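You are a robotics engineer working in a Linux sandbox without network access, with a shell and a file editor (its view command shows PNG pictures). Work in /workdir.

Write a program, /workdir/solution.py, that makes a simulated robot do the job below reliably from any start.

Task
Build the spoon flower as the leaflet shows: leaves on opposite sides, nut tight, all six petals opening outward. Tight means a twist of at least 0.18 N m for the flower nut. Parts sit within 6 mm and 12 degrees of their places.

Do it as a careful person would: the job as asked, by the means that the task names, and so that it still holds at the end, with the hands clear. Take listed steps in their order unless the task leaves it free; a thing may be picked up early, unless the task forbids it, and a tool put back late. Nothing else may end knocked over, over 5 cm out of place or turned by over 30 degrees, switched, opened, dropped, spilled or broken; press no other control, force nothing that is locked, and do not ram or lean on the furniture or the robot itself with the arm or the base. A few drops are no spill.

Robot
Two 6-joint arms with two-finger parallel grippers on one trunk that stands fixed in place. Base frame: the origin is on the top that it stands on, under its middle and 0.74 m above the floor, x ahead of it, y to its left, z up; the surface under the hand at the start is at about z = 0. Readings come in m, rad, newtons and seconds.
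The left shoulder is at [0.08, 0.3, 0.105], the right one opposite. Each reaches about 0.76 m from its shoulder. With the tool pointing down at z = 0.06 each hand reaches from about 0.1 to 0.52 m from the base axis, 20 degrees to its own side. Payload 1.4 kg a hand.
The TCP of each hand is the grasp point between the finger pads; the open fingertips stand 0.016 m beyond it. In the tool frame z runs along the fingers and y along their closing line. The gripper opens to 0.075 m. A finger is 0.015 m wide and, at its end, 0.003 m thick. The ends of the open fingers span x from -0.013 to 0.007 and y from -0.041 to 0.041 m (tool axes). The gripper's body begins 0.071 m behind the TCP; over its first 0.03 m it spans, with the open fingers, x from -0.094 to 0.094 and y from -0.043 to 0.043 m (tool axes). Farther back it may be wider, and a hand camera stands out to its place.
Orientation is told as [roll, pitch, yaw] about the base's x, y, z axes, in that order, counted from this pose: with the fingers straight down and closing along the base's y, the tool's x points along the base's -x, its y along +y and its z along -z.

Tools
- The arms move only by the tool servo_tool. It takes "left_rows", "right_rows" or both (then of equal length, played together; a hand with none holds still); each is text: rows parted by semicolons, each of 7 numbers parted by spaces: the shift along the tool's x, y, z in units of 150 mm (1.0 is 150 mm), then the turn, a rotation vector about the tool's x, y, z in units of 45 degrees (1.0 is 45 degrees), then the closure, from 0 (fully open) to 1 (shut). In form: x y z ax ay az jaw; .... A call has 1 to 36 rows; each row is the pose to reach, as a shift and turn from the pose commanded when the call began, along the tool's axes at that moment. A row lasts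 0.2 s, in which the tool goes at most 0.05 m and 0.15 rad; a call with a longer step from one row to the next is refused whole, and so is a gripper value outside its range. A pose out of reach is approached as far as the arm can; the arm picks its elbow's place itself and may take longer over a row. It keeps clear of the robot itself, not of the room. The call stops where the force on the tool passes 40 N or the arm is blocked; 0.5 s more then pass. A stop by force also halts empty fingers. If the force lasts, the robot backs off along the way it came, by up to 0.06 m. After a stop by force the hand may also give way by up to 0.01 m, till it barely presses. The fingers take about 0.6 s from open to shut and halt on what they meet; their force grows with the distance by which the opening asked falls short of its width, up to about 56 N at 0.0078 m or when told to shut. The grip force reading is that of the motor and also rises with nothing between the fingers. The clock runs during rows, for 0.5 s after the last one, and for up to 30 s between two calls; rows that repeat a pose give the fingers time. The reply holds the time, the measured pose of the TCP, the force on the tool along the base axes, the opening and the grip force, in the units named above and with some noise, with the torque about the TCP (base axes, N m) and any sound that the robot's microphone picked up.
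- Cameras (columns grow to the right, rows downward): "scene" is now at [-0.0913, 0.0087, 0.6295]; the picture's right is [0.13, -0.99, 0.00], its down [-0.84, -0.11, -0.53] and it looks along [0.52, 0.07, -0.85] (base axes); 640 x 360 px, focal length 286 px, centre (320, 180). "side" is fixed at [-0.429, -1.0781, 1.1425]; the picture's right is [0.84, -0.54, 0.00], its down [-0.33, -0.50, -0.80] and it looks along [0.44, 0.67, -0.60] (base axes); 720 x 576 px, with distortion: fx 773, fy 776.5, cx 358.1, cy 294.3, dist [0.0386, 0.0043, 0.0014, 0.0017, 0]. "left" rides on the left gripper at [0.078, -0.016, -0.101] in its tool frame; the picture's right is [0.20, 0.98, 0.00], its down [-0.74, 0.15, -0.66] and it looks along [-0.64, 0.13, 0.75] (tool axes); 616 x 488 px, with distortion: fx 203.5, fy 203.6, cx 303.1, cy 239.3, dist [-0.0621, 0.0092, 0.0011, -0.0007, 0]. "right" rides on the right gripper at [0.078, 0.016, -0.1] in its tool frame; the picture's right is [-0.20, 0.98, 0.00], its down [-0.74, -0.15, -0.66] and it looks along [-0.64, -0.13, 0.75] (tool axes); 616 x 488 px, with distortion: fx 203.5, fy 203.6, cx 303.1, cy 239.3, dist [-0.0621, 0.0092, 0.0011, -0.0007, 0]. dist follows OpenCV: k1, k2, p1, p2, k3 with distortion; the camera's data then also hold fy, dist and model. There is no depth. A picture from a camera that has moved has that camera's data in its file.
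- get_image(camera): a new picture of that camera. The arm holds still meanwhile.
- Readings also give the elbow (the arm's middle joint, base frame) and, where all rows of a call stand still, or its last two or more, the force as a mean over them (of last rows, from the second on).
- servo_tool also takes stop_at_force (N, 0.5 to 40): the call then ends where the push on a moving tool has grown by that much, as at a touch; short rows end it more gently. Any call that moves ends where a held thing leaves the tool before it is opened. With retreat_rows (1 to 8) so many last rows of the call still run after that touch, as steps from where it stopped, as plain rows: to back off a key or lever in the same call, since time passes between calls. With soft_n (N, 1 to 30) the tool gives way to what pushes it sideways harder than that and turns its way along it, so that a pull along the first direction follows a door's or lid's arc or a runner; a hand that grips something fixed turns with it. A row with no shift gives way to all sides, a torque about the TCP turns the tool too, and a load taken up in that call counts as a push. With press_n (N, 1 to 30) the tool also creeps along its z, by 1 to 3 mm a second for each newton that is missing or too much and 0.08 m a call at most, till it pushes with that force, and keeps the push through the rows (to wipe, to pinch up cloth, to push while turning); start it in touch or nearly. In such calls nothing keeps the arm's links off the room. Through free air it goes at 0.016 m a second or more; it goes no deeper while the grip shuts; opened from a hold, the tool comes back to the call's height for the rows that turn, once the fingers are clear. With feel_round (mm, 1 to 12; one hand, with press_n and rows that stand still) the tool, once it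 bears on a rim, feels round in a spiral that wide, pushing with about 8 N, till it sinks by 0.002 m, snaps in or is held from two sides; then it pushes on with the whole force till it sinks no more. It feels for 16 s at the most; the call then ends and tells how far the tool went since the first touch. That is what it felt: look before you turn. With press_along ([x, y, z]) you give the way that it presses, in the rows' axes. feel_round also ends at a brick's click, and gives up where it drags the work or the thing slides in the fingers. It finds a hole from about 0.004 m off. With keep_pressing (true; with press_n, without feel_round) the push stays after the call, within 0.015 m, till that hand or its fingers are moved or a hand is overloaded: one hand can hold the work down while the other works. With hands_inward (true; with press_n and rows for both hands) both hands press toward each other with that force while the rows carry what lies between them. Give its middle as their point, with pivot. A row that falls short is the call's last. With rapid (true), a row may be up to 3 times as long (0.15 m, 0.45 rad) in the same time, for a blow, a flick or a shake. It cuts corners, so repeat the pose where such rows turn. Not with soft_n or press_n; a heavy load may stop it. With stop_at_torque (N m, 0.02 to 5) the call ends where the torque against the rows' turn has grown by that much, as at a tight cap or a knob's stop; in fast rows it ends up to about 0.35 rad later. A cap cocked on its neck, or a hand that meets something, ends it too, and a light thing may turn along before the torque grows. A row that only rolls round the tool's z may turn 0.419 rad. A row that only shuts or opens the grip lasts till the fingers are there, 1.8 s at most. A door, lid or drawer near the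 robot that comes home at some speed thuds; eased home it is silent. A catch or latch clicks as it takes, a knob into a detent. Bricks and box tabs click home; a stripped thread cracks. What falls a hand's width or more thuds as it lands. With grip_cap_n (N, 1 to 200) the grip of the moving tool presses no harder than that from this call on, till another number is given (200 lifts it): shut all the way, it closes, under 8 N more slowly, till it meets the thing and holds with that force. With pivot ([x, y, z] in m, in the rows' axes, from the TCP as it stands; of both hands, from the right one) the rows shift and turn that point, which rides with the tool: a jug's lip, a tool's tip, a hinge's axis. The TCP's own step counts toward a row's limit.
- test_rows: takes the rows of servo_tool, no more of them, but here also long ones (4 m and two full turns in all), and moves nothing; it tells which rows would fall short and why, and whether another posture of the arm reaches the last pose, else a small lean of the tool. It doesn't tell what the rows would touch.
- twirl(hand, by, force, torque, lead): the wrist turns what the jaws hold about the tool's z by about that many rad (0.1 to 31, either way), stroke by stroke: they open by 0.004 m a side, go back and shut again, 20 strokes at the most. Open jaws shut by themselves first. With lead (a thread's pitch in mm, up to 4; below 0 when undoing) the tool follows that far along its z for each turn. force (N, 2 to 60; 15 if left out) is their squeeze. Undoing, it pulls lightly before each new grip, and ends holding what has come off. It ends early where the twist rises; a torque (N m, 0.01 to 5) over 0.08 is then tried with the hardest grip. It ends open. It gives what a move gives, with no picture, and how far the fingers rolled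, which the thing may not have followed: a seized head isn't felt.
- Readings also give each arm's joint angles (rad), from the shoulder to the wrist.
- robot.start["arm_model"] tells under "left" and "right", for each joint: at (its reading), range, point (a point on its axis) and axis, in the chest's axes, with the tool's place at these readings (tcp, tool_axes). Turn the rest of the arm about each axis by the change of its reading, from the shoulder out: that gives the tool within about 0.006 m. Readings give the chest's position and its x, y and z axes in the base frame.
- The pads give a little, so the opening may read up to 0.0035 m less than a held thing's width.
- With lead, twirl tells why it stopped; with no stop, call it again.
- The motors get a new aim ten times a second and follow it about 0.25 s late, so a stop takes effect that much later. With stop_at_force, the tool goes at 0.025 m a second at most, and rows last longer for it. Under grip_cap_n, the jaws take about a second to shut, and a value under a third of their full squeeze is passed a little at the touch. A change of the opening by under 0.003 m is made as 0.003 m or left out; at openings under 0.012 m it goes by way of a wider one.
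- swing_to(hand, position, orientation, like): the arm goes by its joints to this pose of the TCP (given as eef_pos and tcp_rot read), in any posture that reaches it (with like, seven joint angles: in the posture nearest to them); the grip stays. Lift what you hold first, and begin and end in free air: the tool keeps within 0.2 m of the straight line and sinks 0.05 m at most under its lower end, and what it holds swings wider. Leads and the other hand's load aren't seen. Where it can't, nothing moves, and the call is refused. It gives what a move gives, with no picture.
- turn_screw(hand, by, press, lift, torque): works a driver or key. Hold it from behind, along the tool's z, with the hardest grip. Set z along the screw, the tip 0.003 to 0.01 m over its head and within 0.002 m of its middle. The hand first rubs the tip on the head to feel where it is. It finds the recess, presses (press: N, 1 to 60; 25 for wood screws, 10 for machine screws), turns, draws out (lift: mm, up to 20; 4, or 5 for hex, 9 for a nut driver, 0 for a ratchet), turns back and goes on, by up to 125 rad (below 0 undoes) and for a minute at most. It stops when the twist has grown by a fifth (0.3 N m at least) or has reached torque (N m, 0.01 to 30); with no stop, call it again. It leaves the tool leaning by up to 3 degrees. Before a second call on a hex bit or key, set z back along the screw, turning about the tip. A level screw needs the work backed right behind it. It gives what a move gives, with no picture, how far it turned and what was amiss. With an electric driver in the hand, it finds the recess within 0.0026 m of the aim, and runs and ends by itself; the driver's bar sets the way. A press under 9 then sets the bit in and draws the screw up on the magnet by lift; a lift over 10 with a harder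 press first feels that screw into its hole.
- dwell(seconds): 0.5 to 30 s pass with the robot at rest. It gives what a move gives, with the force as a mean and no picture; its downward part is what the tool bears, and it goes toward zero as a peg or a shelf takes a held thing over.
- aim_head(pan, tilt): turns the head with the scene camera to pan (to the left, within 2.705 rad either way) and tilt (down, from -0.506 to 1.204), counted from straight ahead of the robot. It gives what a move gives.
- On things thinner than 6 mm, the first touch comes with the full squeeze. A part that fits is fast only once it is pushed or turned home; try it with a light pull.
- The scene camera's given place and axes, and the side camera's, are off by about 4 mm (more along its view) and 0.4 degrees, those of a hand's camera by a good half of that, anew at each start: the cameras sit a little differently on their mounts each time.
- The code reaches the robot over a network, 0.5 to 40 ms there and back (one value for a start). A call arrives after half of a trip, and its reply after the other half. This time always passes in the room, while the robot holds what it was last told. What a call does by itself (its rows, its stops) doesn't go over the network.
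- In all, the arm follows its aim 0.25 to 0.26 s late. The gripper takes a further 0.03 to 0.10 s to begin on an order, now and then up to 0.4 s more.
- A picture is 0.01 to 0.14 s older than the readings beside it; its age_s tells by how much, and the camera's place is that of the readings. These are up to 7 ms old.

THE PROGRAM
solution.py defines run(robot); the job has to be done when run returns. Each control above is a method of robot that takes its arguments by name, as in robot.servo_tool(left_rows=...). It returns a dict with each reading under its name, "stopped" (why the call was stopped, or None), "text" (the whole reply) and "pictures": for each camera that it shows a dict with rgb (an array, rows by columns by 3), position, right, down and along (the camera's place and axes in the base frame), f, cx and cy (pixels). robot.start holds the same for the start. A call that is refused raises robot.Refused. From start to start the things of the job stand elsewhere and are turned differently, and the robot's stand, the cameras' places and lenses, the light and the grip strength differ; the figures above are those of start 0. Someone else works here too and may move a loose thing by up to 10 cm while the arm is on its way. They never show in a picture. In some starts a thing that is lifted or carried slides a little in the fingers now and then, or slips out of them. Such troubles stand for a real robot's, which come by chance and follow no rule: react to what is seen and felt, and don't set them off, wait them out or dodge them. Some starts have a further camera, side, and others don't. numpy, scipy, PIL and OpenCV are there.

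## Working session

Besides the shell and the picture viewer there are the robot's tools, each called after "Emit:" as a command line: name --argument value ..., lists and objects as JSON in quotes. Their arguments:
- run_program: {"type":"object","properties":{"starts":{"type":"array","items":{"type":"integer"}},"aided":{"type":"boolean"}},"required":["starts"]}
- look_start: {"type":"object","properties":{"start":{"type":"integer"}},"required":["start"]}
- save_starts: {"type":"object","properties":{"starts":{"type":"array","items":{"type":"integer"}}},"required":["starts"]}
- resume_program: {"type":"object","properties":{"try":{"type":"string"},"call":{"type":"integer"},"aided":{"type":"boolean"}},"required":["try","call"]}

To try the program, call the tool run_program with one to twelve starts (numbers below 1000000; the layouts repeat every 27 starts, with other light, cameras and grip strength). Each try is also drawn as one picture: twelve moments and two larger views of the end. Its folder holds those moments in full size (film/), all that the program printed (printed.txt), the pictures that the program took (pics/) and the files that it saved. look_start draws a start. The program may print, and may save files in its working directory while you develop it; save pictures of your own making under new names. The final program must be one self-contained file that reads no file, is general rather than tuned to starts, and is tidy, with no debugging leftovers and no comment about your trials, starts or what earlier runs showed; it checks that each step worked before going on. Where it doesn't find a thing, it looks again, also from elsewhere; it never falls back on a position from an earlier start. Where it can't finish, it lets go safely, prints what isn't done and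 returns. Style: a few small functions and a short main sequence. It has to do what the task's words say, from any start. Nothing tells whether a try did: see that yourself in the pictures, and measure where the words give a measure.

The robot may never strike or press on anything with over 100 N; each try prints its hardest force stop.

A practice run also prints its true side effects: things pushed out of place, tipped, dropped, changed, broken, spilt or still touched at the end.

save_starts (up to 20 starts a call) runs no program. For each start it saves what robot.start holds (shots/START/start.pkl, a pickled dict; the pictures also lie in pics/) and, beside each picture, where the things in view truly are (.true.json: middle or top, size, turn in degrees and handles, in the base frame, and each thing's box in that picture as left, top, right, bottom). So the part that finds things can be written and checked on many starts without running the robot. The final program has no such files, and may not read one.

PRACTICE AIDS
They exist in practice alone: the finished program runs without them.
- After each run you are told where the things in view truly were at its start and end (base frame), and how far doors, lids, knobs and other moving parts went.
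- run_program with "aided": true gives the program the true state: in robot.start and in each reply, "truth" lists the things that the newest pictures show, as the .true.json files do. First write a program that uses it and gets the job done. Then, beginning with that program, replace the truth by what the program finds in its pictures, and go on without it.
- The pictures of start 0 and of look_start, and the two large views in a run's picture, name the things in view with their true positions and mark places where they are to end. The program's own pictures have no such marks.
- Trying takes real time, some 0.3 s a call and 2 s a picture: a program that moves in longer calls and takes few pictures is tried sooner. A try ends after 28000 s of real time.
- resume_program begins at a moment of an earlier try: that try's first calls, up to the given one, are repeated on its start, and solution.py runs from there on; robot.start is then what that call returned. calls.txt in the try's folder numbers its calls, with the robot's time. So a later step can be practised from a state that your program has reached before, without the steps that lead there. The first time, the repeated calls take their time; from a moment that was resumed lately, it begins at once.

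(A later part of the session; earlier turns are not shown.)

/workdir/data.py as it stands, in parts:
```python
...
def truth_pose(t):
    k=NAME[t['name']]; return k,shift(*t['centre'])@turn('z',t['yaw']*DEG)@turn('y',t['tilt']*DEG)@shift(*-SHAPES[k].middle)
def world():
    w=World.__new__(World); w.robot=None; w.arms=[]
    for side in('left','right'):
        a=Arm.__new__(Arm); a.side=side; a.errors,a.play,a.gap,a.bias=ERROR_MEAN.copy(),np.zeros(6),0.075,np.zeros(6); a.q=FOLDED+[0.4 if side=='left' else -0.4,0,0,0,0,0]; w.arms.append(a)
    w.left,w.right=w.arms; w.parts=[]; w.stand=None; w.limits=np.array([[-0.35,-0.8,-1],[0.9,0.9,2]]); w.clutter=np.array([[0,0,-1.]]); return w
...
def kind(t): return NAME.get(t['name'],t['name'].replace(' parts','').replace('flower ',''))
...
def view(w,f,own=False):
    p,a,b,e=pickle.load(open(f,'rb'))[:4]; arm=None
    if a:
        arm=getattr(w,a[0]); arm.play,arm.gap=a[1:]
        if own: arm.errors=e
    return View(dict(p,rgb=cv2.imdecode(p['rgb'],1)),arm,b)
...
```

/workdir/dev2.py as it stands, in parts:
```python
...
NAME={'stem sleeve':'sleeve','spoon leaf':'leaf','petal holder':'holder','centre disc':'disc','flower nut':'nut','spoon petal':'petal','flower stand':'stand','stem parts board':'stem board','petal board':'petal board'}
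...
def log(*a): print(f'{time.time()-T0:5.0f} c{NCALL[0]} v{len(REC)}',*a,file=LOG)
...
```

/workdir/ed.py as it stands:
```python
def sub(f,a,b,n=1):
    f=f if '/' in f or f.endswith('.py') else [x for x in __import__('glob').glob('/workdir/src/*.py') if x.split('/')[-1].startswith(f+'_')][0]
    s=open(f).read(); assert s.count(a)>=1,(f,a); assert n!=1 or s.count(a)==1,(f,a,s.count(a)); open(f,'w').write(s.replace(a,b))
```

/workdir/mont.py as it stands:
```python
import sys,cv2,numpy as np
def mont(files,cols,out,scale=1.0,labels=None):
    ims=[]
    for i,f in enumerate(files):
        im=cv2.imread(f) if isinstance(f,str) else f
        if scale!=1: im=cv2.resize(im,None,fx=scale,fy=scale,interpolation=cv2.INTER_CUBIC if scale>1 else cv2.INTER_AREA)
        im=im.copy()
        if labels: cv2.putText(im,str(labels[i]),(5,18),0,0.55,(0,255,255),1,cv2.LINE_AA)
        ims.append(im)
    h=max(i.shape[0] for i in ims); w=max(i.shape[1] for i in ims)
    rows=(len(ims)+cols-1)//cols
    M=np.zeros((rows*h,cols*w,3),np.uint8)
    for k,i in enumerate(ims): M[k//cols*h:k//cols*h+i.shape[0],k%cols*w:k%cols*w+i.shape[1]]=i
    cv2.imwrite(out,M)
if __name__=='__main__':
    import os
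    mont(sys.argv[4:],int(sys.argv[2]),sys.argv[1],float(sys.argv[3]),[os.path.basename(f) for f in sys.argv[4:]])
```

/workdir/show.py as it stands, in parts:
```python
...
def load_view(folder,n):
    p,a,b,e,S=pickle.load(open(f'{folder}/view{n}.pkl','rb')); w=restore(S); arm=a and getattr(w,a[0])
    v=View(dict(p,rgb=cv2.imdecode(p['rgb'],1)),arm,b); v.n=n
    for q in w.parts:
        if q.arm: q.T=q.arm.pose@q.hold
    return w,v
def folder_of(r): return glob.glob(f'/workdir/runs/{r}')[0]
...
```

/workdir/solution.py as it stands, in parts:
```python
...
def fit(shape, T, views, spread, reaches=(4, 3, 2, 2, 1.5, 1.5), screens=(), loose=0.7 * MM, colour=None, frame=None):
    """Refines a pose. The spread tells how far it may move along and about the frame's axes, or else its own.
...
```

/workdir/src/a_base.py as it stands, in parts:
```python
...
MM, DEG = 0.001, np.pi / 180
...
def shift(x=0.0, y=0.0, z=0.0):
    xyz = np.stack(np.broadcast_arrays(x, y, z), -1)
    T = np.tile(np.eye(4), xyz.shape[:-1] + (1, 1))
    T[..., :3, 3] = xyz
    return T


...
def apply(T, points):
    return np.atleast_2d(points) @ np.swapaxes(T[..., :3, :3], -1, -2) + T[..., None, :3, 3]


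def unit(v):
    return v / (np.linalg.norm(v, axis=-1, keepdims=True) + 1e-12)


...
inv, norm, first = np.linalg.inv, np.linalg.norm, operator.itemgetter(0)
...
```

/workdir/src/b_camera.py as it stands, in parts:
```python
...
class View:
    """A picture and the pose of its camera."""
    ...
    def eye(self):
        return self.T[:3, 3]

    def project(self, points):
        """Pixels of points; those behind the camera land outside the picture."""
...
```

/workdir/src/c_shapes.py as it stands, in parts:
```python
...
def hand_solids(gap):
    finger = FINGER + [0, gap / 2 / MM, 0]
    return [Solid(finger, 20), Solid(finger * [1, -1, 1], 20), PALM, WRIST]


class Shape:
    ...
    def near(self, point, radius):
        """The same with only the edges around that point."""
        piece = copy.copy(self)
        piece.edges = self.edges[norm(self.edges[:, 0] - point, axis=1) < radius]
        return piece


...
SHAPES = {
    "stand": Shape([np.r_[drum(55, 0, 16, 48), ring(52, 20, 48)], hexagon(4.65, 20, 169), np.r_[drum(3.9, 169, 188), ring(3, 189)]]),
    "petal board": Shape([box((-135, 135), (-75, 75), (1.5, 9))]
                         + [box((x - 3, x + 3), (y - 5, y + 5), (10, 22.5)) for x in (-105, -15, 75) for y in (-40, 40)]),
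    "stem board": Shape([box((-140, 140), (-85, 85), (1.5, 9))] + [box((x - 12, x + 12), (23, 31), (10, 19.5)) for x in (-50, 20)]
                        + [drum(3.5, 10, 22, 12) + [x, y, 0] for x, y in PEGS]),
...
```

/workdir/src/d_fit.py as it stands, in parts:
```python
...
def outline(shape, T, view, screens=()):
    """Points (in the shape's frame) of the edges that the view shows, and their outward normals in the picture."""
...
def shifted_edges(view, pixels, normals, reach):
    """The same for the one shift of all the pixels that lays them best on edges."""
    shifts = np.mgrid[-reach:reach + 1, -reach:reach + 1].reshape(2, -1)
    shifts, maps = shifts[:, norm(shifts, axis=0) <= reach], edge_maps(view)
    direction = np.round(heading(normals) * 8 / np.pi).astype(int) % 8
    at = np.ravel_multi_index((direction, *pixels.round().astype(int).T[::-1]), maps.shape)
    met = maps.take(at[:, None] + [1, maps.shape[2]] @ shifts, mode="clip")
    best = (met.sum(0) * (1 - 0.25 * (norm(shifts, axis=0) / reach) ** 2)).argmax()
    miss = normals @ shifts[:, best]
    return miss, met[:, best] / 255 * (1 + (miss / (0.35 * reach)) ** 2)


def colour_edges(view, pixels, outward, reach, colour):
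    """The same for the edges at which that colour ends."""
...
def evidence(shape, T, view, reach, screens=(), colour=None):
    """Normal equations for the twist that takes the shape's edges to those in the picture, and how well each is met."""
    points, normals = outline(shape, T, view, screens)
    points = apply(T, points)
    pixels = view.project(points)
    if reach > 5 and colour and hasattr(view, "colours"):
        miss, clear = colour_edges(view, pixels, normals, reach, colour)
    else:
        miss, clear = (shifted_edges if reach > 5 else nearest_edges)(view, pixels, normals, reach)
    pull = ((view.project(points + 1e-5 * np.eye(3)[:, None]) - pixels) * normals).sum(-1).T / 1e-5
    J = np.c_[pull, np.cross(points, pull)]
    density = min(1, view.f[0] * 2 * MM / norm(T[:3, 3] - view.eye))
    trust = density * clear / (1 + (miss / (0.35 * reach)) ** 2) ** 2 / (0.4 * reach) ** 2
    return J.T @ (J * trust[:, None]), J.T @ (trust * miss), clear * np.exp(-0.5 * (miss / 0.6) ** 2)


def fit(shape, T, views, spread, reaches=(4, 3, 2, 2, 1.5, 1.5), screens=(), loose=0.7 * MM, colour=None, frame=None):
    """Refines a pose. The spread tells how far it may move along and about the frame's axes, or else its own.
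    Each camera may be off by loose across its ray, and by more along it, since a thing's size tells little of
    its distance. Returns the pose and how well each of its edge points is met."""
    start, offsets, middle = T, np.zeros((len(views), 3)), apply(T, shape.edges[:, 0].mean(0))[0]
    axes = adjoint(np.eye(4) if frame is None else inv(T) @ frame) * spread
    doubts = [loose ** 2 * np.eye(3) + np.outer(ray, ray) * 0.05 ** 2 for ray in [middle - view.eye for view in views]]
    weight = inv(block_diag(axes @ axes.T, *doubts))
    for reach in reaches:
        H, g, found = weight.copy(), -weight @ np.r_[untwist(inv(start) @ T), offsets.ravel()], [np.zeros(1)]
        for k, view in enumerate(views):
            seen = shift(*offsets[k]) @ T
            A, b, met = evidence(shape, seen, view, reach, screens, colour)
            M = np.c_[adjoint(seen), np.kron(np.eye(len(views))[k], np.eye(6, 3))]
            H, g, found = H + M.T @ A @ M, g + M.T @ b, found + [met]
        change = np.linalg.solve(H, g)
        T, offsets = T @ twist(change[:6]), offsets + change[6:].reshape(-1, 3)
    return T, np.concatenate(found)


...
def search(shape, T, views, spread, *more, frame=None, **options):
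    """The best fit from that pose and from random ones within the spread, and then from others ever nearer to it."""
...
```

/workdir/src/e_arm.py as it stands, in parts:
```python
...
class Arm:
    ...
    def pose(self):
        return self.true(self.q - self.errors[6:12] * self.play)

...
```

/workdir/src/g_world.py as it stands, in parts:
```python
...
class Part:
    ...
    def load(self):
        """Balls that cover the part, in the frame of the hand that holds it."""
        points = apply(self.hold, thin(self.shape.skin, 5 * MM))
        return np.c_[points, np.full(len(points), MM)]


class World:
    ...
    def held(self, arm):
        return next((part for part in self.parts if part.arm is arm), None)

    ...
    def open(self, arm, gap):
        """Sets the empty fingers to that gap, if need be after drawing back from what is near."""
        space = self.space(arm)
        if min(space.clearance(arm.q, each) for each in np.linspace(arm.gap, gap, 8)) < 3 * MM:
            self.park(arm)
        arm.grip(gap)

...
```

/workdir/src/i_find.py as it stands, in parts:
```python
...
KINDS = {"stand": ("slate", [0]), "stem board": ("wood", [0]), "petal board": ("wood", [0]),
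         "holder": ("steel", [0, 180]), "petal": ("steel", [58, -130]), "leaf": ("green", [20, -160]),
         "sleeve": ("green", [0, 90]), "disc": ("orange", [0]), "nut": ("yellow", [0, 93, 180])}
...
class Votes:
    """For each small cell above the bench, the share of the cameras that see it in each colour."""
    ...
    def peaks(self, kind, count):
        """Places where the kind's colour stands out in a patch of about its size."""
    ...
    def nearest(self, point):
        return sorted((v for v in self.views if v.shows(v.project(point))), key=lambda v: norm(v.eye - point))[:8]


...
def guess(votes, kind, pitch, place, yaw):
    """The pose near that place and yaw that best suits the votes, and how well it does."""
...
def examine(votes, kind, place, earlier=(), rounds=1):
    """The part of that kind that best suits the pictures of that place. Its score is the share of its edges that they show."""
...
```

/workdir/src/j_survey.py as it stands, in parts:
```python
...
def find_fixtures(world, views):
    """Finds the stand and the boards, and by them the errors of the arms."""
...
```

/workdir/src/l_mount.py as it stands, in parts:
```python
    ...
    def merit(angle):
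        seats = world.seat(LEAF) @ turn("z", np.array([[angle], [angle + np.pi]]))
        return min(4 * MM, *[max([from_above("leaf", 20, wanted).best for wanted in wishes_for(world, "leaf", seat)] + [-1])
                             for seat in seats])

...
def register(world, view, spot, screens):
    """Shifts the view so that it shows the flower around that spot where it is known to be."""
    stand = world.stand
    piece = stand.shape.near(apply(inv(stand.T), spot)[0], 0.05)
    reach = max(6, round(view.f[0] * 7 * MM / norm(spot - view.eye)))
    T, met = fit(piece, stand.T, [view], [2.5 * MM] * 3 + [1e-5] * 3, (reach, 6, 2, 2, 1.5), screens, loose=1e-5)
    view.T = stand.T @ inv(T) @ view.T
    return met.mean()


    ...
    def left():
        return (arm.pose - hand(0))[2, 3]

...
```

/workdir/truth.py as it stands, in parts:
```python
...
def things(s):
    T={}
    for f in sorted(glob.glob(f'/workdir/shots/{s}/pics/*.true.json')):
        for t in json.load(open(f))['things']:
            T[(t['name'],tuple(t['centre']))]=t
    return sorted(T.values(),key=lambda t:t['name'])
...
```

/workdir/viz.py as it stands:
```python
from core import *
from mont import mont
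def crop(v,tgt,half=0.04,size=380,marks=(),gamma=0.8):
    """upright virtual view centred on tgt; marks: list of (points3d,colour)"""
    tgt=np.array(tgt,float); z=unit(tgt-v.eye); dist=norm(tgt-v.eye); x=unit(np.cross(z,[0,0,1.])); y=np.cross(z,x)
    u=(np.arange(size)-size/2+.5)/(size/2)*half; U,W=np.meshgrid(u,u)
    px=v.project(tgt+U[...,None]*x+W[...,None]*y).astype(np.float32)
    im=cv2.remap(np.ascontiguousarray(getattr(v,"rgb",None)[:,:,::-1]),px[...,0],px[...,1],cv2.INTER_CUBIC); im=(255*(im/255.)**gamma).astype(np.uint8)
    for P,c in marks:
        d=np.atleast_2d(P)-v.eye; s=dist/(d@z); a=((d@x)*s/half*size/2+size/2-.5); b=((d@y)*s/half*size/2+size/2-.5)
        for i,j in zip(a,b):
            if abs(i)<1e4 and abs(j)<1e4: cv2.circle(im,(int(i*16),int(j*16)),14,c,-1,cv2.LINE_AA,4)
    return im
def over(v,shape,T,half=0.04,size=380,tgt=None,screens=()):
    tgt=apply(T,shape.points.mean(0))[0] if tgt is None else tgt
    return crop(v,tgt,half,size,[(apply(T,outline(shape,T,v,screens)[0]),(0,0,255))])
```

View /workdir/v/a.png

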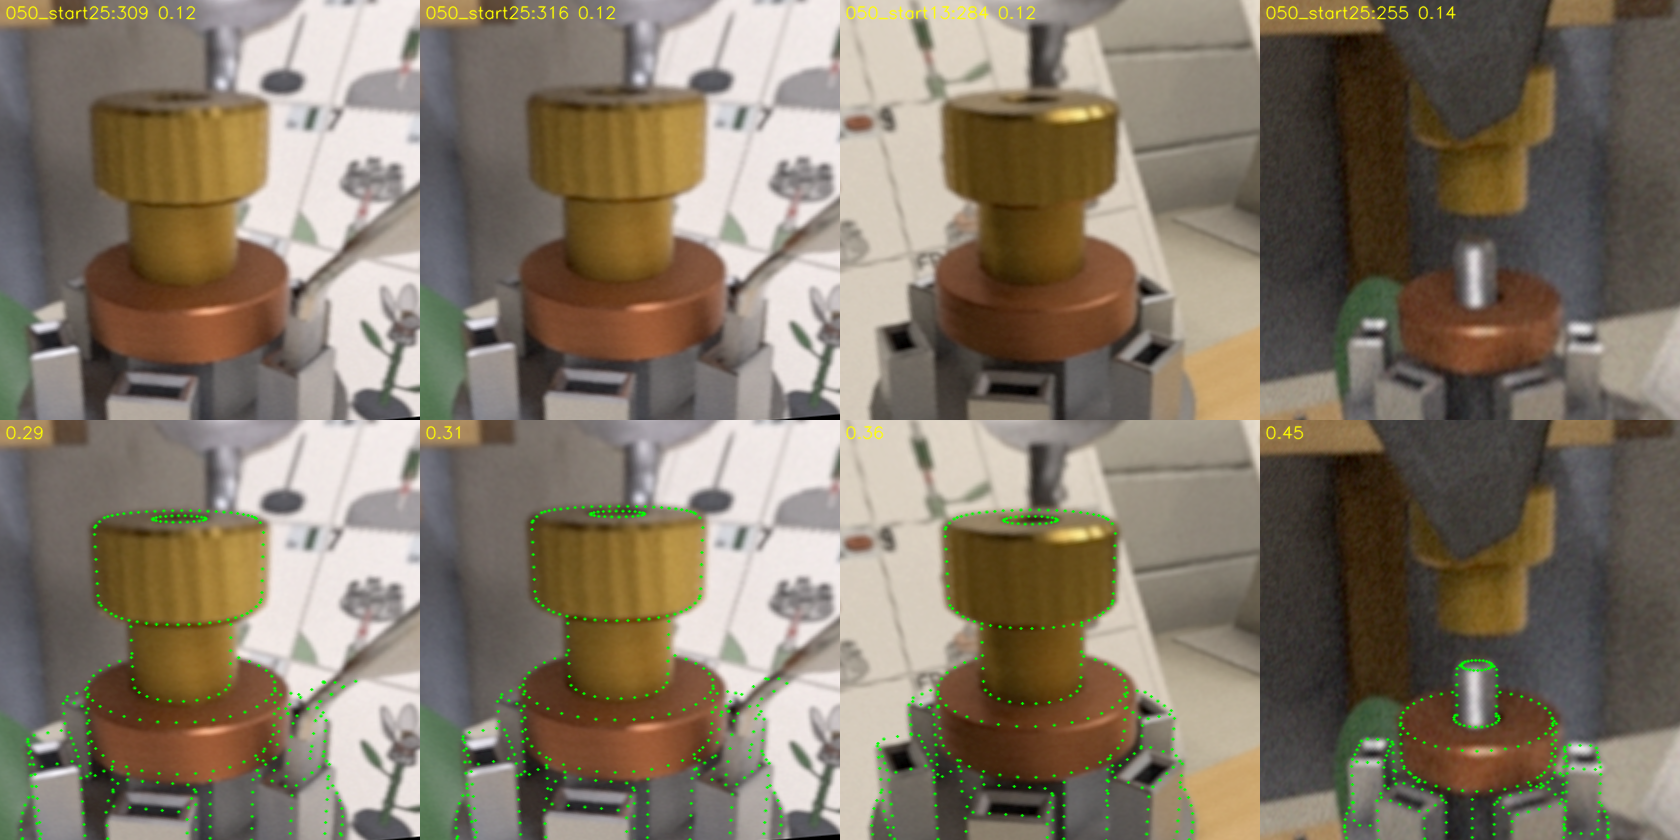

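```bash
cd /workdir; cat > t24.py <<'E'
"""registration score against depth offset"""
from show import *
import re
for r in sys.argv[1:]:
    f=folder_of(r); ns=[]; last=None
    for l in open(f+'/log.txt'):
        if '  enter [' in l: last=int(re.search(r' v(\d+)',l)[1])
        if '  measure [' in l and last is not None: ns+=range(last,int(re.search(r' v(\d+)',l)[1])); last=None
    for n in ns:
        w,v=load_view(f,n); part=w.held(w.left); T=w.left.pose@part.hold; scr=[(hand_solids(w.left.gap),w.left.pose),(part.shape.solids,T)]; st=w.stand; c=T[:3,3]
        if part.kind in('sleeve','leaf','holder'): continue
        V0=v.T; ray=unit(c-v.eye); out=[]
        for d in range(-9,10,3):
            v.T=shift(*(ray*d*MM))@V0; s=register(w,v,c,scr); out.append(f'{(v.eye-V0[:3,3])@ray/MM:5.1f}:{s*100:.0f}')
        p=v.project(c)
        print(r[4:],f'{n}{v.arm.side[0]} {part.kind[:2]} {norm(c-v.eye):.2f} px {p[0]:.0f} {p[1]:.0f}',' '.join(out))
E
OMP_NUM_THREADS=1 timeout 500 python3 t24.py 050_start25 050_start13 050_start9
```

```text
start25 245l di 0.13 px 301 202  -8.5:37  -5.3:45  -2.5:50   0.3:54   3.1:55   5.8:52   8.6:41
start25 246r di 0.14 px 422 179  -8.7:34  -5.4:44  -2.6:50   0.2:54   2.9:56   5.6:55   8.3:50
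start25 254l nu 0.14 px 301 186  -8.4:35  -5.5:41  -2.6:47   0.2:50   3.0:50   5.8:49   9.1:31
start25 255r nu 0.13 px 441 180  -8.9:36  -6.1:35  -3.1:34   0.1:45   2.8:51   5.5:53   8.2:49
start25 293l pe 0.17 px 292 248  -9.0:45  -6.1:41  -3.1:38  -0.0:42   2.8:41   5.7:40   8.6:38
start25 294r pe 0.10 px 170 195  -8.8:35  -5.6:37  -2.5:39   0.4:51   3.3:52   6.1:42   9.2:35
start25 295r pe 0.12 px 451 229  -8.9:33  -5.7:33  -2.7:42   0.2:42   3.1:49   5.9:51   8.8:35
start25 309l pe 0.11 px 324 117  -8.9:26  -6.0:28  -3.0:28   0.1:29   3.0:47   6.0:32   8.9:24
start25 310r pe 0.32 px 407 177  -8.6:56  -5.7:58  -2.7:59   0.2:60   3.2:60   6.1:60   9.0:60
start25 311r pe 0.21 px 154 235  -8.4:54  -5.5:55  -2.7:54   0.3:56   3.2:54   6.1:50   9.0:46
start25 316l pe 0.11 px 323 113  -9.0:26  -6.0:27  -3.0:31   0.1:31   3.0:47   6.0:27   8.9:23
start25 317r pe 0.23 px 402 186  -8.5:50  -5.6:51  -2.7:53   0.2:54   3.1:53   6.0:51   9.0:47
start25 318r pe 0.31 px 401 177  -8.6:55  -5.6:55  -2.7:56   0.3:57   3.2:59   6.2:58   9.1:56
start25 343l pe 0.17 px 303 170  -8.7:43  -5.7:49  -2.8:51   0.0:50   3.0:47   5.9:47   8.8:45
start25 344r pe 0.09 px 158 189  -9.0:38  -6.2:34  -3.0:36  -0.1:47   2.6:38   5.8:33   8.7:27
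start25 345r pe 0.13 px 451 199  -9.0:31  -5.9:33  -2.8:39   0.2:46   3.1:55   5.8:55   8.7:45
start25 464l pe 0.18 px 299 179  -8.7:29  -5.8:31  -2.8:33   0.1:34   3.0:31   6.0:32   9.1:33
start25 465r pe 0.10 px 149 225  -9.0:31  -5.7:36  -3.0:37  -0.0:38   2.8:37   5.8:35   8.6:30
start25 466r pe 0.12 px 422 213  -8.6:37  -5.9:42  -2.9:43   0.0:49   2.8:40   5.7:39   8.6:35
start25 576l pe 0.18 px 300 180  -8.9:29  -5.7:32  -2.8:33   0.1:34   3.0:34   6.0:28   8.9:28
start25 577r pe 0.11 px 281 181  -9.0:32  -5.9:30  -2.9:30   0.1:36   3.0:34   6.1:36   8.9:32
start25 578r pe 0.14 px 428 233  -9.0:30  -6.1:32  -2.8:42   0.1:47   2.8:52   5.7:42   8.7:33
start13 194l di 0.13 px 304 208  -8.4:43  -5.5:52  -2.7:53  -0.0:54   2.8:51   5.7:45   8.8:36
start13 195r di 0.13 px 162 186  -8.4:42  -5.5:46  -2.8:52  -0.1:53   2.8:51   5.5:42   8.7:37
start13 203l nu 0.13 px 305 195  -8.7:31  -5.6:43  -2.8:49   0.0:52   2.8:49   6.1:33   8.9:32
start13 204r nu 0.13 px 435 195  -8.8:31  -5.6:48  -2.8:51  -0.1:51   2.9:41   6.2:45   8.9:45
start13 284l pe 0.11 px 320 127  -9.0:25  -5.9:25  -2.9:30   0.1:36   2.8:49   6.0:29   9.0:26
start13 285r pe 0.09 px 432 196  -8.9:35  -5.7:36  -2.9:39  -0.0:44   2.6:49   5.6:33   9.0:32
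start13 286r pe 0.13 px 417 190  -8.8:34  -5.8:39  -2.9:42   0.0:49   2.9:49   5.8:36   8.7:36
start13 301l pe 0.14 px 334 114  -8.9:29  -5.8:32  -2.7:41   0.2:56   2.9:58   5.9:42   8.9:32
start13 302r pe 0.11 px 469 212  -8.8:35  -5.4:42  -2.7:42   0.1:50   2.8:47   5.7:35   8.6:37
start13 303r pe 0.21 px 443 179  -8.6:50  -5.7:54  -2.9:55   0.0:56   2.9:54   6.0:46   8.9:41
start13 319l pe 0.17 px 298 147  -8.8:39  -5.6:55  -2.8:56   0.1:58   2.9:61   5.7:55   8.7:37
start13 320r pe 0.10 px 129 174  -9.0:29  -5.8:33  -2.9:39  -0.0:47   2.8:50   5.7:38   8.7:32
start13 342l pe 0.11 px 323 129  -9.0:21  -6.0:25  -3.0:29   0.1:29   3.0:35   5.9:30   8.9:27
start13 343r pe 0.19 px 442 188  -8.7:42  -5.7:46  -2.8:53   0.1:55   3.0:54   5.9:46   8.9:42
start13 344r pe 0.18 px 407 184  -8.7:44  -5.7:53  -2.8:56   0.0:55   2.9:52   6.0:41   9.1:39
start13 372l pe 0.17 px 305 170  -8.8:39  -5.7:47  -2.8:50   0.0:51   2.9:50   5.8:49   8.7:45
start13 373r pe 0.13 px 175 194  -8.7:39  -5.7:36  -2.8:40   0.1:49   2.8:47   5.7:38   8.9:32
start13 374r pe 0.11 px 288 187  -9.0:33  -5.9:32  -2.9:39   0.1:45   2.8:43   6.0:33   8.9:31
start13 393l pe 0.12 px 311 99  -8.9:29  -5.9:36  -3.0:36   0.1:40   3.0:35   5.9:29   8.8:29
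start13 394r pe 0.14 px 461 193  -9.0:33  -5.9:42  -3.0:48  -0.2:49   2.7:50   5.6:39   8.6:37
start13 395r pe 0.13 px 435 185  -8.9:42  -6.0:42  -3.1:48  -0.1:51   2.8:50   5.9:42   8.8:41
start9 118l di 0.13 px 300 207  -8.4:42  -5.5:49  -2.7:60   0.1:62   2.8:61   5.6:53   8.4:41
start9 119r di 0.13 px 152 171  -8.3:41  -5.6:41  -2.5:57   0.2:61   2.8:60   5.8:44   8.6:38
start9 127l nu 0.14 px 299 192  -8.6:43  -5.7:47  -2.8:58   0.0:60   2.8:57   5.5:50   9.0:37
start9 128r nu 0.16 px 207 175  -8.4:42  -5.3:60  -2.6:62   0.2:62   2.9:59   5.8:49   8.8:46
start9 144l pe 0.11 px 321 127  -9.0:37  -6.0:36  -2.9:39  -0.0:56   3.0:40   5.9:33   8.9:33
start9 145r pe 0.09 px 440 168  -9.1:33  -5.9:38  -3.1:39  -0.0:50   2.6:43   5.7:30   8.9:29
start9 146r pe 0.11 px 167 188  -8.9:37  -6.1:40  -2.9:49   0.1:55   2.9:48   6.1:38   9.2:33
start9 166l pe 0.12 px 319 132  -9.0:33  -6.1:37  -2.9:33   0.1:54   3.0:38   6.0:36   9.0:35
start9 167r pe 0.21 px 461 190  -8.8:53  -5.9:59  -3.0:61  -0.1:61   3.0:59   6.0:51   8.9:46
start9 168r pe 0.27 px 461 216  -8.7:63  -5.8:65  -2.8:66   0.1:67   3.0:66   5.9:66   8.8:65
start9 189l pe 0.18 px 301 177  -8.7:55  -5.8:58  -2.9:59  -0.0:60   2.9:60   5.8:54   8.7:50
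start9 190r pe 0.11 px 168 180  -9.0:30  -5.6:38  -2.9:46  -0.1:60   2.6:44   5.5:32   8.3:28
start9 191r pe 0.12 px 443 170  -8.7:41  -5.9:42  -2.9:54  -0.1:59   2.8:50   5.7:38   8.6:34
start9 205l pe 0.11 px 318 135  -9.0:31  -6.0:34  -3.0:33   0.1:40   3.0:40   6.0:33   9.1:29
start9 206r pe 0.14 px 441 238  -8.8:42  -5.8:46  -2.9:52  -0.1:55   2.7:51   5.5:49   8.4:41
start9 207r pe 0.10 px 485 224  -9.0:36  -6.1:38  -3.0:44  -0.1:52   2.6:48   5.7:38   8.9:34
```

```bash
cd /workdir; cat > e2.py <<'E'
from ed import *
sub('d','''    miss = normals @ shifts[:, best]
    return miss, met[:, best] / 255 * (1 + (miss / (0.35 * reach)) ** 2)
''','''    return normals @ shifts[:, best], met[:, best] / 255
''')
sub('d','''    if reach > 5 and colour and hasattr(view, "colours"):
        miss, clear = colour_edges(view, pixels, normals, reach, colour)
    else:
        miss, clear = (shifted_edges if reach > 5 else nearest_edges)(view, pixels, normals, reach)
''','''    finder = nearest_edges if reach <= 5 else shifted_edges
    if reach > 5 and colour and hasattr(view, "colours"):
        finder = functools.partial(colour_edges, colour=colour)
    miss, clear = finder(view, pixels, normals, reach)
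    stray = miss / (0.35 * reach) * (finder is not shifted_edges)
''')
sub('d','(1 + (miss / (0.35 * reach)) ** 2) ** 2 / (0.4','(1 + stray ** 2) ** 2 / (0.4')
sub('d','''    doubts = [loose ** 2 * np.eye(3) + np.outer(ray, ray) * 0.05 ** 2 for ray in [middle - view.eye for view in views]]
''','''    rays = [(middle - view.eye) * (0.05 if loose else 0) for view in views]
    doubts = [(loose + 1e-6) ** 2 * np.eye(3) + np.outer(ray, ray) for ray in rays]
''')
sub('d','''    Each camera may be off by loose across its ray, and by more along it, since a thing's size tells little of
    its distance.''','''    Each camera may be off by loose across its ray, and then by more along it, since a thing's size tells little of
    its distance.''')
sub('l','''    stand = world.stand
    piece = stand.shape.near(apply(inv(stand.T), spot)[0], 0.05)
    reach = max(6, round(view.f[0] * 7 * MM / norm(spot - view.eye)))
    T, met = fit(piece, stand.T, [view], [2.5 * MM] * 3 + [1e-5] * 3, (reach, 6, 2, 2, 1.5), screens, loose=1e-5)
''','''    def merit(start):
        return shifted_edges(view, view.project(apply(start, points)), normals, reach)[1].sum() * (1 - 10 * norm(start - stand.T))

    stand, ray = world.stand, spot - view.eye
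    piece, reach = stand.shape.near(apply(inv(stand.T), spot)[0], 0.05), max(6, round(view.f[0] * 7 * MM / norm(ray)))
    points, normals = outline(piece, stand.T, view, screens)
    T = max(shift(*np.outer(unit(ray), np.arange(-6, 6.1, 1.5) * MM)) @ stand.T, key=merit)
    T, met = fit(piece, T, [view], [2.5 * MM] * 3 + [1e-5] * 3, (reach, 3, 2, 2, 1.5), screens, loose=0)
''')
E
python3 e2.py; cat > t24.py <<'E'
"""registration results"""
from show import *
import re
tt=[]
for r in sys.argv[1:]:
    f=folder_of(r); ns=[]; last=None
    for l in open(f+'/log.txt'):
        if '  enter [' in l: last=int(re.search(r' v(\d+)',l)[1])
        if '  measure [' in l and last is not None: ns+=range(last,int(re.search(r' v(\d+)',l)[1])); last=None
    for n in ns:
        w,v=load_view(f,n); part=w.held(w.left); T=w.left.pose@part.hold; scr=[(hand_solids(w.left.gap),w.left.pose),(part.shape.solids,T)]; st=w.stand; c=T[:3,3]
        V0=v.T; ray=unit(c-v.eye); t=time.time(); s=register(w,v,c,scr); tt.append(time.time()-t); d=(v.eye-V0[:3,3])/MM
        print(('\n'+r[4:]+' '+part.kind if v.arm is w.left else ''),f'| {n}{v.arm.side[0]} {norm(c-v.eye):.2f} {s*100:.0f}',d.round(1),end='')
print(np.mean(tt))
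E
OMP_NUM_THREADS=1 timeout 500 python3 t24.py 050_start25 050_start13 050_start9
```

```text
start25 sleeve | 84l 0.15 55 [-4.3  1.4  2.9] | 85r 0.13 59 [-0.7 -1.6  0.2]
start25 leaf | 94l 0.14 81 [-2.2  3.9  4. ] | 95r 0.12 60 [-0.9 -1.2 -0.9]
start25 sleeve | 109l 0.14 53 [-0.6  0.1  0.4] | 110r 0.13 48 [ 0.7  1.7 -0.2]
start25 leaf | 121l 0.14 78 [-1.8  3.6  3.4] | 122r 0.13 60 [-0.2 -0.5  0.7]
start25 sleeve | 130l 0.15 49 [-3.5  1.9  2.8] | 131r 0.13 53 [-0.1  0.   0.2]
start25 sleeve | 140l 0.14 52 [-4.   1.5  1.9] | 141r 0.13 48 [ 1.8  0.9 -0.6]
start25 holder | 235l 0.15 61 [1.2 2.6 1.5] | 236r 0.13 58 [ 4.1 -1.9 -0.2]
start25 disc | 245l 0.14 56 [ 2.5  0.5 -0.2] | 246r 0.15 55 [ 4.5 -0.3 -0.8]
start25 nut | 254l 0.14 51 [ 2.1  0.5 -0.4] | 255r 0.14 54 [ 4.9  0.7 -1.1]
start25 petal | 293l 0.18 42 [ 3.1  1.2 -2.4] | 294r 0.10 52 [ 3.9  1.8 -1.7] | 295r 0.12 50 [ 3.5  0.5 -1.1]Traceback (most recent call last):
  File "/workdir/t24.py", line 12, in <module>
    V0=v.T; ray=unit(c-v.eye); t=time.time(); s=register(w,v,c,scr); tt.append(time.time()-t); d=(v.eye-V0[:3,3])/MM
                                                ~~~~~~~~^^^^^^^^^^^
  File "/workdir/src/l_mount.py", line 60, in register
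    T = max(shift(*np.outer(unit(ray), np.arange(-6, 6.1, 1.5) * MM)) @ stand.T, key=merit)
  File "/workdir/src/l_mount.py", line 55, in merit
    return shifted_edges(view, view.project(apply(start, points)), normals, reach)[1].sum() * (1 - 10 * norm(start - stand.T))
           ~~~~~~~~~~~~~^^^^^^^^^^^^^^^^^^^^^^^^^^^^^^^^^^^^^^^^^^^^^^^^^^^^^^^^^^
  File "/workdir/src/d_fit.py", line 69, in shifted_edges
    at = np.ravel_multi_index((direction, *pixels.round().astype(int).T[::-1]), maps.shape)
ValueError: invalid entry in coordinates array
```

```bash
cd /workdir; cat > e3.py <<'E'
from ed import *
sub('d','.T[::-1]), maps.shape)','.T[::-1]), maps.shape, mode="clip")')
sub('l','''        return shifted_edges(view, view.project(apply(start, points)), normals, reach)[1].sum() * (1 - 10 * norm(start - stand.T))
''','''        met = shifted_edges(view, view.project(apply(start, points)), normals, reach)[1]
        return met.sum() - (norm(start - stand.T) / (2 * MM)) ** 2
''')
E
python3 e3.py; OMP_NUM_THREADS=1 timeout 500 python3 t24.py 050_start25 050_start13 050_start9
```

```text
start25 sleeve | 84l 0.14 55 [-2.   0.3  1.5] | 85r 0.13 59 [-0.7 -1.6  0.2]
start25 leaf | 94l 0.14 80 [-1.6  3.   3.2] | 95r 0.12 60 [-0.9 -1.2 -0.9]
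start25 sleeve | 109l 0.14 53 [-0.6  0.1  0.4] | 110r 0.13 48 [ 0.7  1.7 -0.2]
start25 leaf | 121l 0.14 78 [-1.4  3.   2.7] | 122r 0.13 60 [-0.2 -0.5  0.7]
start25 sleeve | 130l 0.14 51 [-1.   0.2  0.8] | 131r 0.13 53 [-0.1  0.   0.2]
start25 sleeve | 140l 0.14 51 [-1.6  0.6  1.4] | 141r 0.14 53 [ 1.2 -1.  -0.4]
start25 holder | 235l 0.15 61 [1.2 2.6 1.5] | 236r 0.13 58 [ 4.1 -1.9 -0.2]
start25 disc | 245l 0.14 56 [ 2.5  0.5 -0.2] | 246r 0.15 55 [ 4.5 -0.3 -0.8]
start25 nut | 254l 0.14 50 [ 2.6  0.3 -0.9] | 255r 0.14 54 [ 4.9  0.7 -1.1]
start25 petal | 293l 0.18 42 [ 3.1  1.2 -2.4] | 294r 0.10 52 [ 3.9  1.8 -1.7] | 295r 0.12 50 [ 3.5  0.5 -1.1]
start25 petal | 309l 0.11 48 [ 3.3  0.5 -0.2] | 310r 0.33 61 [1.4 2.4 3. ] | 311r 0.22 55 [ 3.7 -1.1  0.1]
start25 petal | 316l 0.11 48 [ 3.4  0.3 -0.4] | 317r 0.24 54 [ 4.5 -0.5  0.4] | 318r 0.32 58 [3.2 2.  2.6]
start25 petal | 343l 0.18 50 [1.3 1.  0.1] | 344r 0.10 50 [ 5.   2.  -0.6] | 345r 0.13 57 [ 4.2  0.7 -1.1]
start25 petal | 464l 0.18 34 [ 1.   1.5 -0.4] | 465r 0.11 39 [ 1.1  1.2 -0.8] | 466r 0.13 51 [ 0.3  1.  -1.9]
start25 petal | 576l 0.18 33 [ 1.1  1.5 -0.8] | 577r 0.11 42 [ 0.8  1.1 -0.8] | 578r 0.14 51 [ 0.3  0.9 -2.3]
start13 sleeve | 44l 0.14 54 [-2.4  0.2  1.8] | 45r 0.12 52 [-0.4  0.6 -0.7]
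start13 leaf | 60l 0.14 71 [-0.9  0.9  1.1] | 61r 0.12 56 [0.8 1.3 0.4]
start13 sleeve | 79l 0.14 49 [-2.1  0.4  0.6] | 80r 0.14 58 [0.2 0.  0.2]
start13 leaf | 95l 0.14 70 [-0.4  1.2  1.5] | 96r 0.13 59 [-0.  -0.1  0.5]
start13 sleeve | 104l 0.14 52 [-2.4  1.3  2. ] | 105r 0.13 60 [ 0.8  2.  -0.4]
start13 holder | 119l 0.14 56 [-1.1  3.4  1.8] | 120r 0.13 60 [ 0.3 -1.1 -0.1]
start13 disc | 194l 0.14 55 [-0.3  0.4  0.8] | 195r 0.13 53 [ 0.1 -0.2 -0.6]
start13 nut | 203l 0.14 52 [0.2 0.5 0.1] | 204r 0.14 52 [-0.6 -0.6  0.3]
start13 petal | 284l 0.11 50 [ 1.5 -0.8 -0.2] | 285r 0.10 52 [ 0.9  0.2 -1.4] | 286r 0.14 50 [ 0.3 -0.2 -0.6]
start13 petal | 301l 0.15 59 [ 1.5 -0.1 -0.1] | 302r 0.11 51 [ 0.8  0.2 -1.3] | 303r 0.22 58 [1.4 0.1 0.1]
start13 petal | 319l 0.18 60 [ 0.1  0.  -0.8] | 320r 0.11 51 [ 0.8  0.7 -0.7]
start13 petal | 342l 0.12 32 [ 1.9  0.3 -0.4] | 343r 0.20 55 [ 2.1  0.3 -0.4] | 344r 0.20 56 [ 2.  -0.8  0.1]
start13 petal | 372l 0.17 52 [ 1.1  0.8 -0.4] | 373r 0.14 50 [ 0.7  0.6 -0.7] | 374r 0.11 47 [ 0.6  1.1 -0.6]
start13 petal | 393l 0.13 40 [ 0.7 -0.4  0. ] | 394r 0.14 51 [ 1.7  0.6 -0.8] | 395r 0.14 51 [ 1.5  0.2 -1.1]
start9 sleeve | 41l 0.15 55 [-2.2  1.5  2. ] | 42r 0.14 73 [-0.5 -1.3  0.7]
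start9 leaf | 50l 0.14 78 [ 0.4 -1.  -0.6] | 51r 0.13 69 [-0.7 -0.6  0.5]
start9 sleeve | 73l 0.14 61 [ 1.4 -1.2 -0.5] | 74r 0.13 56 [ 0.3 -0.3 -0.7]
start9 leaf | 83l 0.15 83 [-0.9  1.7  1.8] | 84r 0.14 65 [-0.6 -0.8  2. ]
start9 sleeve | 99l 0.15 58 [ 0.7 -0.2 -0.1] | 100r 0.12 57 [ 0.9  0.6 -3.4]
start9 holder | 109l 0.15 60 [-0.1  0.8  0.6] | 110r 0.15 57 [-0.8 -1.2  0.7]
start9 disc | 118l 0.14 62 [ 0.2 -0.   0.5] | 119r 0.14 60 [0.8 0.9 0. ]
start9 nut | 127l 0.15 59 [ 0.4  0.4 -0.1] | 128r 0.16 63 [0.7 0.4 0.6]
start9 petal | 144l 0.12 56 [ 0.   0.1 -0.4] | 145r 0.10 57 [ 0.  -0.6 -1.1] | 146r 0.12 57 [ 0.2 -0.7 -0.6]
start9 petal | 166l 0.12 55 [ 1.  -0.4 -0.1] | 167r 0.22 62 [ 0.6 -1.1  1. ] | 168r 0.28 68 [ 0.5  1.3 -0.2]
start9 petal | 189l 0.19 60 [-0.4  0.3  0.4] | 190r 0.11 60 [ 0.4 -0.3 -0.3] | 191r 0.13 59 [-0.5 -0.2 -0.4]
start9 petal | 205l 0.12 45 [ 0.8 -1.   0.6] | 206r 0.15 55 [-0.6 -0.7  0.1] | 207r 0.11 53 [ 0.5 -0.8 -1.3]0.06738996014152605
```

```bash
cd /workdir; grep -E "near|found|SURVEY|MISSING|tour|fixtures|FAILED" runs/050_start25/log.txt | cut -c1-200 | sed 's/  */ /g' | head -70; cat t4.py
```

```text
 66 c71 v24 tour 23 60
 84 c71 v24 fixtures 18
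 143 c106 v35 tour 11 42
 186 c114 v37 near holder 0.54 err 4
 186 c114 v37 found holder [0.54] 39
 230 c120 v39 near petal 0.54 err 1
 253 c135 v41 near petal 0.35 err 518
 261 c140 v43 near petal 0.32 err 169
 277 c149 v45 near petal 0.33 err 514
 286 c156 v47 near petal 0.23 err 45
 286 c156 v47 found petal [0.72 0.67 0.65 0.62 0.54] 100
 292 c156 v47 found leaf [0.78 0.72] 6
 299 c156 v47 found sleeve [0.76 0.75 0.72] 7
 300 c156 v47 found disc [0.7] 1
 309 c156 v47 found nut [0.84] 9
 345 c193 v58 tour 11 36
 372 c202 v60 near petal 0.33 err 513
 383 c210 v62 near petal 0.33 err 168
 403 c222 v64 near petal 0.35 err 512
 403 c222 v64 found petal [0.72 0.67 0.65 0.62 0.54] 54
 433 c254 v75 tour 11 30
 457 c261 v76 near petal 0.26 err 167
 465 c268 v77 near petal 0.33 err 507
 478 c278 v79 near petal 0.26 err 512
 478 c278 v79 found petal [0.72 0.67 0.65 0.62 0.54] 42
 515 c295 v83 SURVEY stand [358.42 93.96 -0.07] yaw -93 ho54/1/0 pe72/1/0 pe67/2/-1 pe65/1/-0 pe62/1/-0 pe54/2/1 le78/0/-0 le72/1/-0 sl76/1/0 sl75/0/0 sl72/0/0 di70/1/0 nu84/0/0 510
 515 c295 v83 MISSING petal 1
 1070 c753 v136 FAILED in lower the sleeve sticks ['lower'] [] [ 0.1 0.3 4.2 6.6 -2.7 5.7 -2.6 6.7 -2.1 5.1 6.9 -2.1 6.5 -1.4 2.6 5.5 7. -2.8 6.5 1.6 4. 6.5 -1.8 6.4 -3.2 2.7 3.5 
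 1144 c814 v149 FAILED in close_on the holder is no longer where it was ['close_on'] [3 4] []
 1194 c880 v171 tour 22 47
 1207 c880 v171 fixtures 13
 1253 c917 v182 tour 11 39
 1279 c922 v184 near holder 0.5 err 3
 1293 c933 v186 near holder 0.24 err 548
 1293 c933 v186 found holder [0.5] 36
 1320 c939 v188 near petal 0.57 err 2
 1329 c945 v190 near petal 0.56 err 3
 1339 c954 v192 near petal 0.28 err 510
 1355 c967 v194 near petal 0.33 err 509
 1365 c972 v196 near petal 0.33 err 698
 1376 c980 v198 near petal 0.33 err 569
 1377 c980 v198 found petal [0.71 0.69 0.63 0.57 0.56] 84
 1378 c980 v198 found disc [0.66] 1
 1386 c980 v198 found nut [0.82] 9
 1421 c1016 v209 tour 11 34
 1453 c1025 v211 near petal 0.31 err 573
 1466 c1032 v213 near petal 0.32 err 671
 1466 c1032 v213 found petal [0.71 0.69 0.63 0.57 0.56] 41
 1496 c1066 v224 tour 11 31
 1520 c1071 v226 near petal 0.32 err 683
 1520 c1071 v226 found petal [0.71 0.69 0.63 0.57 0.56] 20
 1560 c1090 v230 SURVEY stand [360.93 94.13 -0.41] yaw -85 ho50/1/0 pe71/2/0 pe69/2/-1 pe63/2/-1 pe57/1/0 pe56/2/0 di66/2/0 nu82/1/0 414
 1560 c1090 v230 MISSING petal 1
 2458 c1654 v312 FAILED in enter the left arm stopped: out of reach ['enter', 'settle', 'wiggle', '_shook', 'send'] [] []
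 2951 c1970 v386 FAILED in mount the petal is not in its place ['mount'] [] []
 3031 c2046 v407 tour 21 73
 3041 c2046 v407 fixtures 10
 3102 c2091 v418 tour 11 53
 3130 c2097 v420 near petal 0.5 err 2
 3147 c2108 v422 near petal 0.34 err 415
 3160 c2116 v424 near petal 0.26 err 279
 3171 c2123 v426 near petal 0.3 err 316
 3171 c2123 v426 found petal [0.69 0.63 0.5 ] 65
 3209 c2160 v437 tour 11 39
 3232 c2166 v439 near petal 0.31 err 285
 3232 c2166 v439 found petal [0.69 0.63 0.5 ] 19
 3272 c2203 v450 tour 11 40
 3283 c2203 v450 found petal [0.69 0.63 0.5 ] 7
 3330 c2219 v454 SURVEY stand [358.55 95.47 -0.6 ] yaw -96 pe69/1/0 pe63/1/-0 pe50/1/-0 374
 3330 c2219 v454 MISSING petal 1
"""petal finding on the tour views of a run"""
from show import *
f=folder_of(sys.argv[1]); S=pickle.load(open(f+'/survey0.pkl','rb')); w=world(); w.end=S['end']; V=[]
for n in range(1,25):
    p,a,b,e=pickle.load(open(f'{f}/view{n}.pkl','rb'))[:4]; arm=getattr(w,a[0]); arm.play,arm.gap=a[1:]; V.append(View(dict(p,rgb=cv2.imdecode(p['rgb'],1)),arm,b))
things=find_fixtures(w,V); Q=Votes(V,w.end); P=Q.peaks('petal',40); TT=[t for t in S['truth'] if t['name']=='spoon petal']
st=[t for t in S['truth'] if t['name']=='flower stand']; off=things[0].T[:3,3]-st[0]['centre']; off[2]=0; I=[];L=[]
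for t in TT:
    k,T=truth_pose(t); T=shift(*off)@T; c=apply(T,[0.024,0,0.05])[0]; d=norm((P-c)[:,:2],axis=1); i=d.argmin(); part=examine(Q,'petal',P[i]); vs=Q.nearest(c)
    F,met=fit(SHAPES[k],T,vs,[8*MM]*3+[10*DEG]*3,(5,4,3,2,2,1.5),loose=1.2*MM)
    print(t['centre'],t['tilt'],'peak',i,round(d[i]/MM),'score',round(part.score,2),'err',round(norm(part.middle-off-t['centre'])/MM),'at truth',round(met.mean(),2),[round(float(norm(v.eye-c)),2) for v in vs[:4]],[round(float(guess(Q,'petal',p,P[i],y)[1]),2) for p in (58,-130) for y in (0,3)])
    for v in vs[:3]: I.append(crop(v,c,0.06,200)); L.append('')
    for v in vs[:3]:
        u=copy.copy(v); u.rgb=np.uint8([(200,200,200),(200,150,90),(0,160,0),(255,120,0),(255,255,0),(40,40,255),(0,0,0),(255,0,255)])[v.colours]; I.append(crop(u,c,0.06,200)); L.append('')
mont(I,6,f'v/{sys.argv[2]}.png',1,L)
```

```bash
cd /workdir; cat > t4.py <<'E'
"""part finding on the recorded views of a run: t4.py RUN kind first_tour_end last [only-bad]"""
from show import *
f=folder_of(sys.argv[1]); kind=sys.argv[2]; n1,n2=int(sys.argv[3]),int(sys.argv[4]); S=pickle.load(open(f+'/survey0.pkl','rb')); w=world(); w.built={}; w.end=S['end']; V=[]
for n in range(1,n2):
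    p,a,b,e=pickle.load(open(f'{f}/view{n}.pkl','rb'))[:4]; arm=getattr(w,a[0]); arm.play,arm.gap=a[1:]
    if n>=n1: arm.errors=e
    V.append(View(dict(p,rgb=cv2.imdecode(p['rgb'],1)),arm,b))
    if n==n1-1: things=find_fixtures(w,V)
Q=Votes(V,w.end); P=Q.peaks(kind,40); TT=[t for t in S['truth'] if NAME.get(t['name'])==kind]
st=[t for t in S['truth'] if t['name']=='flower stand']; off=things[0].T[:3,3]-st[0]['centre']; off[2]=0; I=[];L=[]; seen=[]
for t in TT:
    if any(norm(np.array(t['centre'])-c)<0.01 for c in seen): continue
    seen.append(t['centre'])
    k,T=truth_pose(t); T=shift(*off)@T; c=apply(T,[0.024,0,0.05] if kind=='petal' else SHAPES[k].middle)[0]; d=norm((P-c)[:,:2],axis=1); i=d.argmin(); part=examine(Q,kind,P[i]); vs=Q.nearest(c)
    F,met=fit(SHAPES[k],T,vs,[8*MM]*3+[10*DEG]*3,(5,4,3,2,2,1.5),loose=1.2*MM)
    print(t['centre'],t['tilt'],'peak',i,round(d[i]/MM),'score',round(part.score,2),'err',round(norm(part.middle-off-t['centre'])/MM),'at truth',round(met.mean(),2),[round(float(norm(v.eye-c)),2) for v in vs[:4]],[round(float(guess(Q,kind,p,P[i],y)[1]),2) for p in KINDS[kind][1] for y in (0,3)])
    if len(sys.argv)>5 and part.score>0.5: continue
    for v in vs[:6]: I.append(crop(v,c,0.07,260)); L.append('')
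    for v in vs[:6]:
        u=copy.copy(v); u.rgb=np.uint8([(200,200,200),(200,150,90),(0,160,0),(255,120,0),(255,255,0),(40,40,255),(0,0,0),(255,0,255)])[v.colours]; I.append(crop(u,c,0.07,260)); L.append('')
if I: mont(I,6,'v/a.png',1,L)
E
OMP_NUM_THREADS=1 timeout 500 python3 t4.py 050_start25 petal 24 35 bad
```

```text
[0.496, 0.159, 0.003] 58 peak 3 3 score 0.62 err 2 at truth 0.62 [0.34, 0.37, 0.37, 0.4] [0.47, 0.47, 0.53, 0.58]
[0.246, 0.361, 0.007] 67 peak 1 4 score 0.65 err 3 at truth 0.58 [0.21, 0.26, 0.29, 0.32] [0.55, 0.55, 0.54, 0.53]
[0.519, 0.287, 0.004] 60 peak 22 13 score 0.38 err 6 at truth 0.27 [0.28, 0.29, 0.3, 0.36] [0.21, 0.25, 0.24, 0.24]
[0.389, 0.23, 0.011] 48 peak 2 5 score 0.66 err 2 at truth 0.65 [0.21, 0.23, 0.27, 0.31] [0.53, 0.53, 0.53, 0.51]
[0.431, 0.383, 0.003] 58 peak 5 5 score 0.56 err 3 at truth 0.5 [0.23, 0.27, 0.32, 0.48] [0.4, 0.41, 0.44, 0.42]
[0.452, 0.284, 0.013] 58 peak 6 3 score 0.72 err 2 at truth 0.71 [0.24, 0.25, 0.28, 0.32] [0.52, 0.38, 0.43, 0.47]
```

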